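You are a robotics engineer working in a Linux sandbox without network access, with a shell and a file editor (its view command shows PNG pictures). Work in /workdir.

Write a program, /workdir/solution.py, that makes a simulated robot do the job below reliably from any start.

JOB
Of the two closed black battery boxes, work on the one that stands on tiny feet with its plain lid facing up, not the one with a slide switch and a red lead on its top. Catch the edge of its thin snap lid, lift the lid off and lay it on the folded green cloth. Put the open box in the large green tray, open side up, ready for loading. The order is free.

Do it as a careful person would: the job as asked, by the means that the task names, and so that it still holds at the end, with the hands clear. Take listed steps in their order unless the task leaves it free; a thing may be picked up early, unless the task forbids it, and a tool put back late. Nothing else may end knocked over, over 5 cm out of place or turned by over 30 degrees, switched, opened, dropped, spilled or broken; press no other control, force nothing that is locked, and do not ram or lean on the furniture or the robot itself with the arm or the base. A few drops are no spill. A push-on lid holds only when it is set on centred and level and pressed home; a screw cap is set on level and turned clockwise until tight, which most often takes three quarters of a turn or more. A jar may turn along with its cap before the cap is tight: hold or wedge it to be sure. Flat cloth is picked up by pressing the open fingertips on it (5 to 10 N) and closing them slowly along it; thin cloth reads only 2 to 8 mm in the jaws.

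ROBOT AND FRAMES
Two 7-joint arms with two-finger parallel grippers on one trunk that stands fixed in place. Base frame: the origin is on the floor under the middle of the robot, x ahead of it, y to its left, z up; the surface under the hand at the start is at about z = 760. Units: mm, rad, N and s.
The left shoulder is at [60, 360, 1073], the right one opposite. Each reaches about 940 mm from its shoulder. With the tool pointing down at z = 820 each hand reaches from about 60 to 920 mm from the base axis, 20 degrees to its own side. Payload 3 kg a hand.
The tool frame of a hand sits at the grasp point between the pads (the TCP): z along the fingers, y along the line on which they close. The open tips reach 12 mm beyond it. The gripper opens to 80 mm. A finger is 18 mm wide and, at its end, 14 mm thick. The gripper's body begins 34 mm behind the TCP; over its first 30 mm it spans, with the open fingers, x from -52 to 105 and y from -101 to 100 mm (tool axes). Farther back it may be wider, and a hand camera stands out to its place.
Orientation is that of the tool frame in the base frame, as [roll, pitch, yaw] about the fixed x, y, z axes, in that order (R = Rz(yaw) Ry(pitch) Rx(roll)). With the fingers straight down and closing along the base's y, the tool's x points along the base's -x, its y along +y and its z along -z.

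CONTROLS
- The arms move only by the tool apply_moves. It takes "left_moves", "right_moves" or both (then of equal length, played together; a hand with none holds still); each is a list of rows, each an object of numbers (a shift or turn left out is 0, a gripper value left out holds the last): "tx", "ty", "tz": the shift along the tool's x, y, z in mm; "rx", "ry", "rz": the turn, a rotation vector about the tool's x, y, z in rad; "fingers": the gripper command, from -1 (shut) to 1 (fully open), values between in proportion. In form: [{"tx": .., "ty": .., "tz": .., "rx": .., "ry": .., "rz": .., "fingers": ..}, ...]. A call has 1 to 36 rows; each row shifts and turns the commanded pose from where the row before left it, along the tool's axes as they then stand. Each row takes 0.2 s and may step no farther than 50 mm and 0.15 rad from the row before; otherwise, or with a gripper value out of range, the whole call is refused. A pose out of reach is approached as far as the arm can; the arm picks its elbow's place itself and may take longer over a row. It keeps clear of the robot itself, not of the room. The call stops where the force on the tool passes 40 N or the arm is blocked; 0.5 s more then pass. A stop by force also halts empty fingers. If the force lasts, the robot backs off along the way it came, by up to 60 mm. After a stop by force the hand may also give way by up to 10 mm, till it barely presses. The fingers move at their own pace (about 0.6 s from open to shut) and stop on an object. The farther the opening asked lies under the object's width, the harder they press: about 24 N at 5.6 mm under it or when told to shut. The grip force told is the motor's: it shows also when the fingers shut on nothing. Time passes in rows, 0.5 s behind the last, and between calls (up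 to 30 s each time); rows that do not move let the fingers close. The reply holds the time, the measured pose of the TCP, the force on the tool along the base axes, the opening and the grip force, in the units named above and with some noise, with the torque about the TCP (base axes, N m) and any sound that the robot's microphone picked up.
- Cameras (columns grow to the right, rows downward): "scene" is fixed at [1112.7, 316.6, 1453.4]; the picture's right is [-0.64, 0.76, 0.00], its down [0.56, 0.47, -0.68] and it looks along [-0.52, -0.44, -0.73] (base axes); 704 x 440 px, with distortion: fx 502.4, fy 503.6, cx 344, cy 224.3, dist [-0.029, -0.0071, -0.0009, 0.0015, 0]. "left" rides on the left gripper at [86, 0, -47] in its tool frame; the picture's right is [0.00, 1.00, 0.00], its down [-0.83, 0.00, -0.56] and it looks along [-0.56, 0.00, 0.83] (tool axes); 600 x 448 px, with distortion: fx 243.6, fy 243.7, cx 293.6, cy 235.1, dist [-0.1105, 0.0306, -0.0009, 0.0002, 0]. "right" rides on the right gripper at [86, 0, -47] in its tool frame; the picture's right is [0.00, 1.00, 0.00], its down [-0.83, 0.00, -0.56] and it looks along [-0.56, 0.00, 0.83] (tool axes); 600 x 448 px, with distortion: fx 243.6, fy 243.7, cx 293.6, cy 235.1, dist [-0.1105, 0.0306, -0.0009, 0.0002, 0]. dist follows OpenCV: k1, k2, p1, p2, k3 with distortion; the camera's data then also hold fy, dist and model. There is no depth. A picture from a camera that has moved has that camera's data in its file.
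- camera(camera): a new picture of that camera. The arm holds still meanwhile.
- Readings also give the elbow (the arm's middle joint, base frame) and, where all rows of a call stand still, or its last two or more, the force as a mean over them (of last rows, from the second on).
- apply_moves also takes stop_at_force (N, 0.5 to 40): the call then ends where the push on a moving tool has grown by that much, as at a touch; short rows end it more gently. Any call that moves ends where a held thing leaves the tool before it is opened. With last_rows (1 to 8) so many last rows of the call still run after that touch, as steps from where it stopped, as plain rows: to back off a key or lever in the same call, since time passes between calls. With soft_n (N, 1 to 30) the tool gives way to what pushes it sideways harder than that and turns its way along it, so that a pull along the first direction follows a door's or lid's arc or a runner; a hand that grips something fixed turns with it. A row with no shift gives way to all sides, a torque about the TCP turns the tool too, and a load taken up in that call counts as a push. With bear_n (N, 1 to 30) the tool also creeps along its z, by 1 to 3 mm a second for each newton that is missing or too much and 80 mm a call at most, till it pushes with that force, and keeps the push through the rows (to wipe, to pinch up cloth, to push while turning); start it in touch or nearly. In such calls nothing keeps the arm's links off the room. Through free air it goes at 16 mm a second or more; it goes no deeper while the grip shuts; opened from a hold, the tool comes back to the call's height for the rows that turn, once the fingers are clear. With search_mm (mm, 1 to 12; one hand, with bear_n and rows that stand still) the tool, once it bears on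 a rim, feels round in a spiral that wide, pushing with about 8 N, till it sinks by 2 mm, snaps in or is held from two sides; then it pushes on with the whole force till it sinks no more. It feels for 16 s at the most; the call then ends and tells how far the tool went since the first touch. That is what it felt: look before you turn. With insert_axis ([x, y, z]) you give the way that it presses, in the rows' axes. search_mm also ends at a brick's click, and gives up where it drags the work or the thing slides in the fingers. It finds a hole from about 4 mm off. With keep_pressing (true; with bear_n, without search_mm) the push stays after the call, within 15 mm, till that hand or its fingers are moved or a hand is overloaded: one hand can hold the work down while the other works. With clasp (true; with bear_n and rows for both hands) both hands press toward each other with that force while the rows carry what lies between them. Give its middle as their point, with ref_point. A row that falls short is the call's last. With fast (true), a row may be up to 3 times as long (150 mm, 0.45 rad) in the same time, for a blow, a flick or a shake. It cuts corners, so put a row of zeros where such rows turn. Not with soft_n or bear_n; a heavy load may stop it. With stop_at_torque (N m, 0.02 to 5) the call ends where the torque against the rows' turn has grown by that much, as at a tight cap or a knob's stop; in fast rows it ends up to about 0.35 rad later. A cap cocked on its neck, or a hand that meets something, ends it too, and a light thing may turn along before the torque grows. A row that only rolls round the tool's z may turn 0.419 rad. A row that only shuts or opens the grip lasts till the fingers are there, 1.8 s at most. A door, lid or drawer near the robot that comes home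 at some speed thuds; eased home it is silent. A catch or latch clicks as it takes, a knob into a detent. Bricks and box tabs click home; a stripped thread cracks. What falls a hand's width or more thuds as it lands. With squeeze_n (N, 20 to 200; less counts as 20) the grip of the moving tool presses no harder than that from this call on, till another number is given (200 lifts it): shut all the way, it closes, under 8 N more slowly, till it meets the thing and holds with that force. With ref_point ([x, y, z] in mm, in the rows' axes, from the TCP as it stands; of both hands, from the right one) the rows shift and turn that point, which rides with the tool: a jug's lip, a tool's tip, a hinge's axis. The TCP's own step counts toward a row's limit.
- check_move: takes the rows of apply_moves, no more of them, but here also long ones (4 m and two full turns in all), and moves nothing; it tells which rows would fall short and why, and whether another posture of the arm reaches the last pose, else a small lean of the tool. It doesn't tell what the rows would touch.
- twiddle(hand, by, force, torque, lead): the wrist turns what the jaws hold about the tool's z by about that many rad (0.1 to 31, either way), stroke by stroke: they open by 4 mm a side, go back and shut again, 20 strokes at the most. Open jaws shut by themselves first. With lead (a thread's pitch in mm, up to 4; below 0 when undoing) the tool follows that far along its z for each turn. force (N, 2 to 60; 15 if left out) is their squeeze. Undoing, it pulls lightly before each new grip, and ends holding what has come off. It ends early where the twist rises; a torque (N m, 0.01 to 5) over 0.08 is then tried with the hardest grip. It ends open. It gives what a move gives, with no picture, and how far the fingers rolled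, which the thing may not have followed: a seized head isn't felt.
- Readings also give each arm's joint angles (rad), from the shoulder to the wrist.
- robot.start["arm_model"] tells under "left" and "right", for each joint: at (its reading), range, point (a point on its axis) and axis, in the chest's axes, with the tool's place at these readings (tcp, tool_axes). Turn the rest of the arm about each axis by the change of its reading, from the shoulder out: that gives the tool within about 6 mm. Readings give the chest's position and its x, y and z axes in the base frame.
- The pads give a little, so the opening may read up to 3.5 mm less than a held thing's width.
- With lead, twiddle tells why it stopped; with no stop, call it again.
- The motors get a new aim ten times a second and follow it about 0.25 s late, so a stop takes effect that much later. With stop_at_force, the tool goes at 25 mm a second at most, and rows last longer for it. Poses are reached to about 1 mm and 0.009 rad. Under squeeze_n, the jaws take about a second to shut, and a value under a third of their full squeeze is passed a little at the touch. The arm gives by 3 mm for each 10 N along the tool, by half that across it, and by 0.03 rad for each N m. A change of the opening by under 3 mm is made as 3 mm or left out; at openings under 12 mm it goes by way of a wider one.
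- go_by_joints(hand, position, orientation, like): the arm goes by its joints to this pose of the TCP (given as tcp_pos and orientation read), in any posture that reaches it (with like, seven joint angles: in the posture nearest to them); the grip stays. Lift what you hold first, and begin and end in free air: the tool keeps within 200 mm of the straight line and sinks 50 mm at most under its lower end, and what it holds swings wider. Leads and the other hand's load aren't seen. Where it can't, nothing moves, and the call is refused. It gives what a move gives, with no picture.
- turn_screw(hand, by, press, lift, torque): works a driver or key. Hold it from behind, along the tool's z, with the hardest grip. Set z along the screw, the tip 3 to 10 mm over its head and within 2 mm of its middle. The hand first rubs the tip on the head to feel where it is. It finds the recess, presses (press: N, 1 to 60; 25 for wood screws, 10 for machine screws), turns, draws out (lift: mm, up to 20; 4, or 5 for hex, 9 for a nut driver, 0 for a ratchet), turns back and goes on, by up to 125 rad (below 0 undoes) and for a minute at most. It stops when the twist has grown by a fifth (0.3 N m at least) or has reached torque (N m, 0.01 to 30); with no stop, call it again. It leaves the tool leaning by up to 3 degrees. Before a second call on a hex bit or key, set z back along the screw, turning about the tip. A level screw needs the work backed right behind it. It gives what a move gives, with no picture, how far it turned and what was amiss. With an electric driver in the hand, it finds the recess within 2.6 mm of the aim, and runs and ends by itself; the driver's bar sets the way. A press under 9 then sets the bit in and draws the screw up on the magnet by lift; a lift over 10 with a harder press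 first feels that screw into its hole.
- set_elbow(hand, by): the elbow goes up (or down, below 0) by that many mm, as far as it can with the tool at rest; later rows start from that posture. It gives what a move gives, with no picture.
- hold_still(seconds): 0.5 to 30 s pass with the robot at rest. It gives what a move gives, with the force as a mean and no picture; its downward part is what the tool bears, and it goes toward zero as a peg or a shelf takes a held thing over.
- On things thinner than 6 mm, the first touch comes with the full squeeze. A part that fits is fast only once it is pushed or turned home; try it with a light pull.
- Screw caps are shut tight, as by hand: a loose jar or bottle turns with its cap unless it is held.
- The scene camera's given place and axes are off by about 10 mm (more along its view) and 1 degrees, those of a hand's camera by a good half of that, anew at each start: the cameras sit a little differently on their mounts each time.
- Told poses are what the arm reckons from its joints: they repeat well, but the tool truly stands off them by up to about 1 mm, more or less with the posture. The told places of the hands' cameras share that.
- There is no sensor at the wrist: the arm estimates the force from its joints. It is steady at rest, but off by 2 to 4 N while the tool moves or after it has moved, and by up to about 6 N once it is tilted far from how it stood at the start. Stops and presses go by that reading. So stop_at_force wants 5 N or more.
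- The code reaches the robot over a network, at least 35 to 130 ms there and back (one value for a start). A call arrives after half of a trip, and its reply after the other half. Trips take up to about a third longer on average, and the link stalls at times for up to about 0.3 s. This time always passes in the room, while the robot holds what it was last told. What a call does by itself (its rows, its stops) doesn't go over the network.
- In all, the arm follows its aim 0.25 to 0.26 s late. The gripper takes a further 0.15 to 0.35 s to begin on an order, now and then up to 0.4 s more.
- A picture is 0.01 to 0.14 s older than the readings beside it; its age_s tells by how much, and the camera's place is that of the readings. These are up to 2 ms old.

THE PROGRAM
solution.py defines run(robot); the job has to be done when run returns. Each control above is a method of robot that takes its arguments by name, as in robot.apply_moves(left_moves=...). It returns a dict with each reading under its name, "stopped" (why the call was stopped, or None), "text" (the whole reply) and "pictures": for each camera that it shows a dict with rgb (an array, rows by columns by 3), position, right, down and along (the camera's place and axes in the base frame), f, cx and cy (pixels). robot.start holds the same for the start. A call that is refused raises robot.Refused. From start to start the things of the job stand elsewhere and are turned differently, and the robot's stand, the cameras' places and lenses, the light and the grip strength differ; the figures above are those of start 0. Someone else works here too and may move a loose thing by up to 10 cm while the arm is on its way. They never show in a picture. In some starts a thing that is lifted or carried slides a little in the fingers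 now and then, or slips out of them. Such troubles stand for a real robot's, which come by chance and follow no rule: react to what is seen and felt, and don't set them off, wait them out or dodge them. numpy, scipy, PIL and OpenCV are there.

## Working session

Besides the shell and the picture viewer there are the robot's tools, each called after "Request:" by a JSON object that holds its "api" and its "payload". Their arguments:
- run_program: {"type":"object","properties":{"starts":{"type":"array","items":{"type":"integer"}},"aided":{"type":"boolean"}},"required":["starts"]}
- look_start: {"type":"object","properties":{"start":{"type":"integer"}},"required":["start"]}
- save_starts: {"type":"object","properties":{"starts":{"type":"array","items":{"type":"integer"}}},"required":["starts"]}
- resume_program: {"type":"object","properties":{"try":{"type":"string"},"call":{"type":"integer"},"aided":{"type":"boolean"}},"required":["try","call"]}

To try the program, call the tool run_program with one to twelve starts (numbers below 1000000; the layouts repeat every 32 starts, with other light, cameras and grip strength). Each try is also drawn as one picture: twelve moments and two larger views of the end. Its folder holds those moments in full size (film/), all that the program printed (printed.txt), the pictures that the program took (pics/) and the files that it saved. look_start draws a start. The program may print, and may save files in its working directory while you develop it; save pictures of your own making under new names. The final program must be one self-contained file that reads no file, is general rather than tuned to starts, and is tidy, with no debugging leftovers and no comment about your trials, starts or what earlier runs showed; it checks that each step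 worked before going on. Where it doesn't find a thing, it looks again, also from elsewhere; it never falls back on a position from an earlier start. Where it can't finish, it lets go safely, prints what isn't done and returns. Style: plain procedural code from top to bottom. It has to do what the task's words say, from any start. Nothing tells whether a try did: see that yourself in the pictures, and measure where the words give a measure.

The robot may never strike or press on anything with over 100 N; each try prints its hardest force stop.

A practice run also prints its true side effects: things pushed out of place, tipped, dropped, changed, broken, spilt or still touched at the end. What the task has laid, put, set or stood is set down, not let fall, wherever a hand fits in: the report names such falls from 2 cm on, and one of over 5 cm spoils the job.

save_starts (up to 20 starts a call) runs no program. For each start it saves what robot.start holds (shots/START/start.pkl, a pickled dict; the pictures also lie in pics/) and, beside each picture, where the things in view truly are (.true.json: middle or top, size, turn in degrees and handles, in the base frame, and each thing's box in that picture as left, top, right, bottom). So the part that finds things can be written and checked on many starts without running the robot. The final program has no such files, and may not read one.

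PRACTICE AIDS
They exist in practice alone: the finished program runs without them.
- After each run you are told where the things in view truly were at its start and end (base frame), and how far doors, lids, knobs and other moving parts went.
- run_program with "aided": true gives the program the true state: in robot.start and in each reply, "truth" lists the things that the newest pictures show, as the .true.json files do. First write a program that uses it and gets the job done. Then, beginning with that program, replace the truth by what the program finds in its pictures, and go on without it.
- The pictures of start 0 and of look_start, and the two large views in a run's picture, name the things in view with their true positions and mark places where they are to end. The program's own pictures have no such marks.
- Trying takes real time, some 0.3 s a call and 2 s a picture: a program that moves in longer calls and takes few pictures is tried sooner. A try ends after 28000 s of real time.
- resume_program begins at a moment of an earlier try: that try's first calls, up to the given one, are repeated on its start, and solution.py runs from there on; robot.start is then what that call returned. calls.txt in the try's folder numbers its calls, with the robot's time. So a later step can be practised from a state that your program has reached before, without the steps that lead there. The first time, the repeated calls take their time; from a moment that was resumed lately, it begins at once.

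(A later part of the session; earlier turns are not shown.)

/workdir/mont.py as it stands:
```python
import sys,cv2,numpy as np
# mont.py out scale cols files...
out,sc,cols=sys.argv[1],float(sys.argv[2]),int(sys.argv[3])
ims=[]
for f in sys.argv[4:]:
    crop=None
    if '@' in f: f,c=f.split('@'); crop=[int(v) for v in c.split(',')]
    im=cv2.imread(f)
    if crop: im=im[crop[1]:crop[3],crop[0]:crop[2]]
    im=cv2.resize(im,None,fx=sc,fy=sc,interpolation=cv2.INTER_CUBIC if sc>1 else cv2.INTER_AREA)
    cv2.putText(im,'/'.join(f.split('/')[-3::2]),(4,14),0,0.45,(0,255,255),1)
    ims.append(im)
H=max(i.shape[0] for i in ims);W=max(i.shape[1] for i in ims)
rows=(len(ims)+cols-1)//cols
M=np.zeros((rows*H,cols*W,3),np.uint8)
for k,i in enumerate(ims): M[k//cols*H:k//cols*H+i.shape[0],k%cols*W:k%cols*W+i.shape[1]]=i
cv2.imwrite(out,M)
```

View /workdir/mend.png

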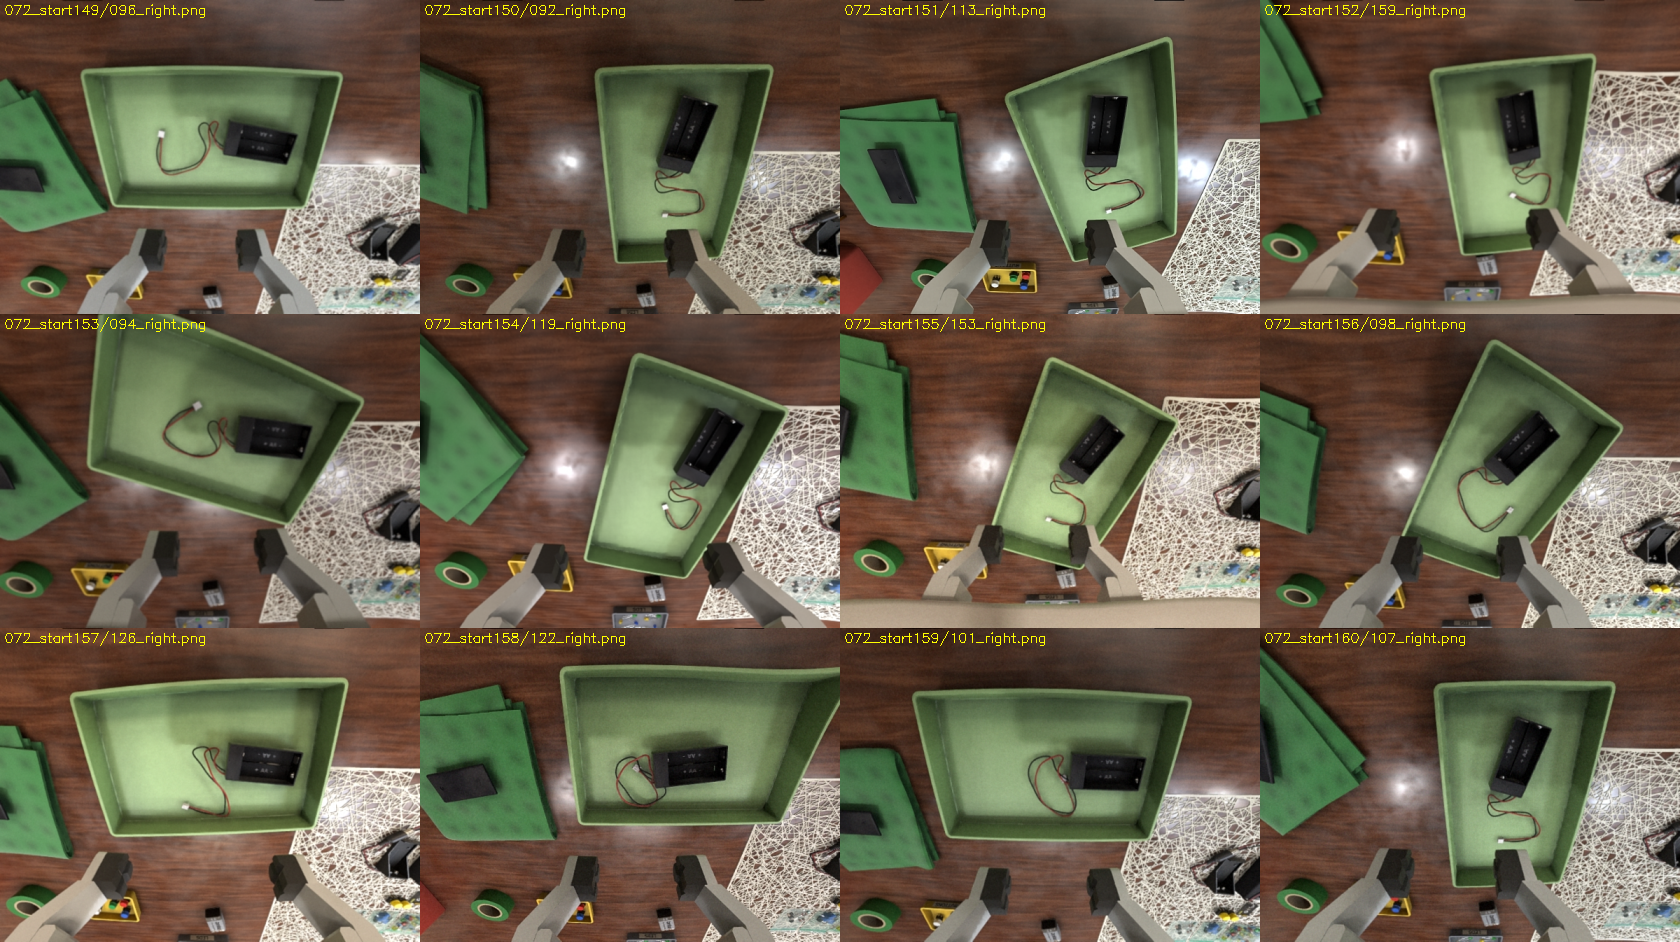

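View /workdir/runs/072_start152/film.png

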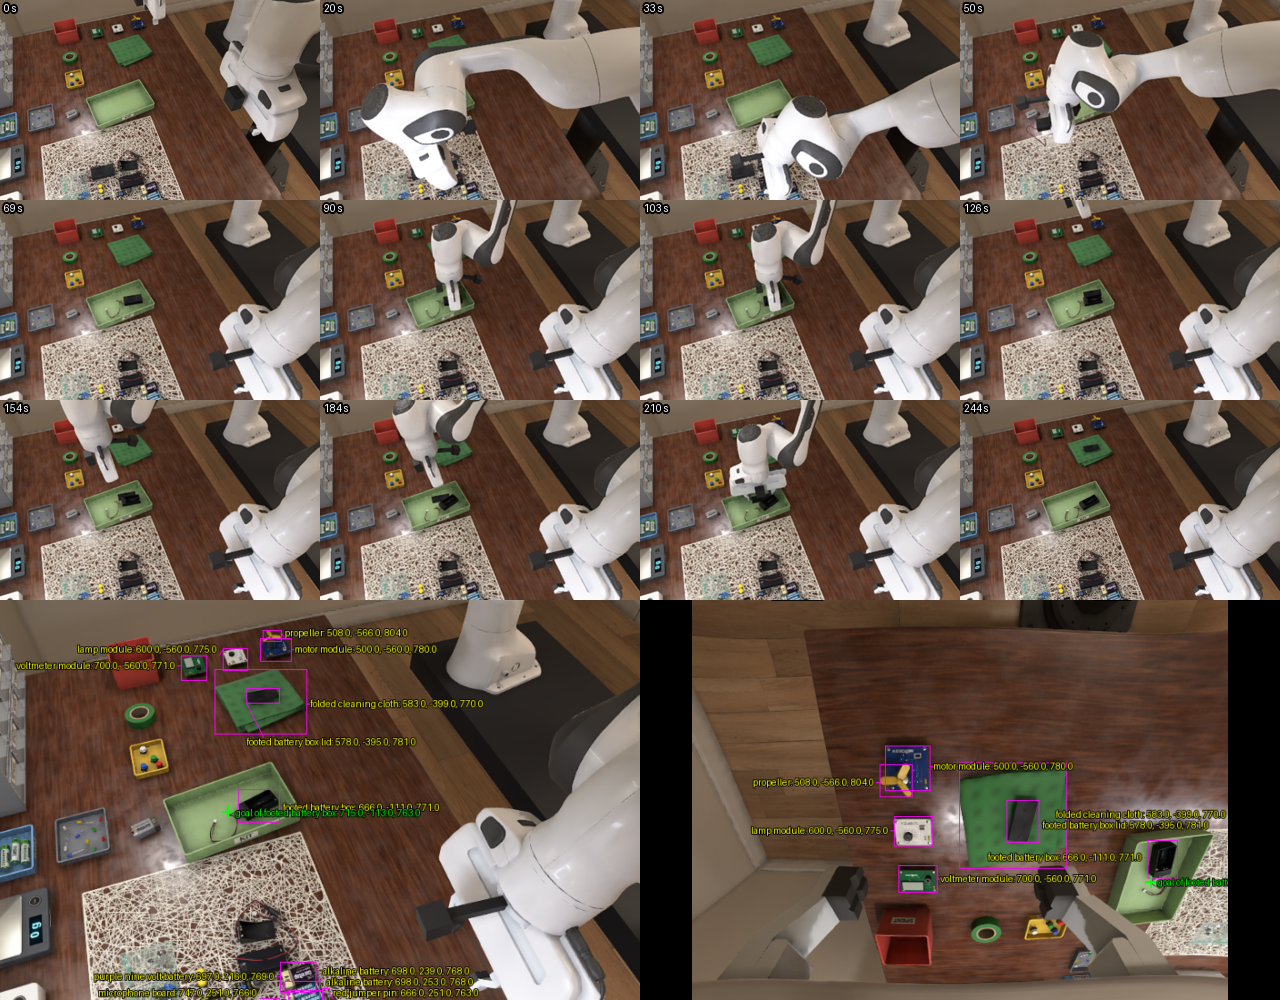

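```bash
cd /workdir; A=runs/072_start154/pics; B=runs/072_start157/pics; C=runs/072_start158/pics; D=runs/072_start152/pics
python3 mont.py mx.png 0.6 4 $D/080_right.png $D/084_right.png $D/090_right.png $D/137_right.png $A/081_right.png $A/085_right.png $A/091_right.png $A/096_right.png $B/089_right.png $B/093_right.png $B/099_right.png $B/104_right.png $C/043_left.png $C/062_right.png $C/072_right.png $C/084_right.png; sed -n 34,56p runs/072_start158/calls.txt | tr '\n' ';'; echo; sed -n 1,6p runs/072_start157/calls.txt | tr '\n' ';';  sed -n 34,60p runs/072_start157/calls.txt | tr '\n' ';'
```

```text
34 55.4 s apply_moves;35 55.5 s camera;36 56.5 s apply_moves;37 57.4 s apply_moves;38 58.7 s apply_moves;39 59.7 s apply_moves;40 60.7 s apply_moves;41 61.7 s apply_moves;42 63.3 s apply_moves;43 64.1 s apply_moves;44 66.5 s apply_moves;45 69.5 s apply_moves;46 70.7 s apply_moves;47 72.5 s apply_moves;48 76.3 s apply_moves;49 79.3 s apply_moves;50 79.4 s camera;51 81.0 s apply_moves;52 81.2 s camera;53 85.7 s apply_moves;54 85.8 s camera;55 88.7 s apply_moves;56 88.8 s camera;
1 6.4 s apply_moves;2 8.8 s apply_moves;3 8.9 s camera;4 12.3 s apply_moves;5 12.4 s camera;6 15.9 s apply_moves;34 60.9 s camera;35 64.1 s apply_moves;36 64.2 s camera;37 65.4 s apply_moves;38 66.6 s apply_moves;39 67.6 s apply_moves;40 68.6 s apply_moves;41 70.2 s apply_moves;42 72.0 s apply_moves;43 74.3 s apply_moves;44 77.0 s apply_moves;45 78.8 s apply_moves;46 80.6 s apply_moves;47 84.2 s apply_moves;48 87.2 s apply_moves;49 87.3 s camera;50 88.9 s apply_moves;51 89.0 s camera;52 93.1 s apply_moves;53 93.2 s camera;54 96.7 s apply_moves;55 96.8 s camera;56 98.7 s apply_moves;57 103.2 s apply_moves;58 105.4 s apply_moves;59 107.6 s apply_moves;60 108.8 s apply_moves;
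```

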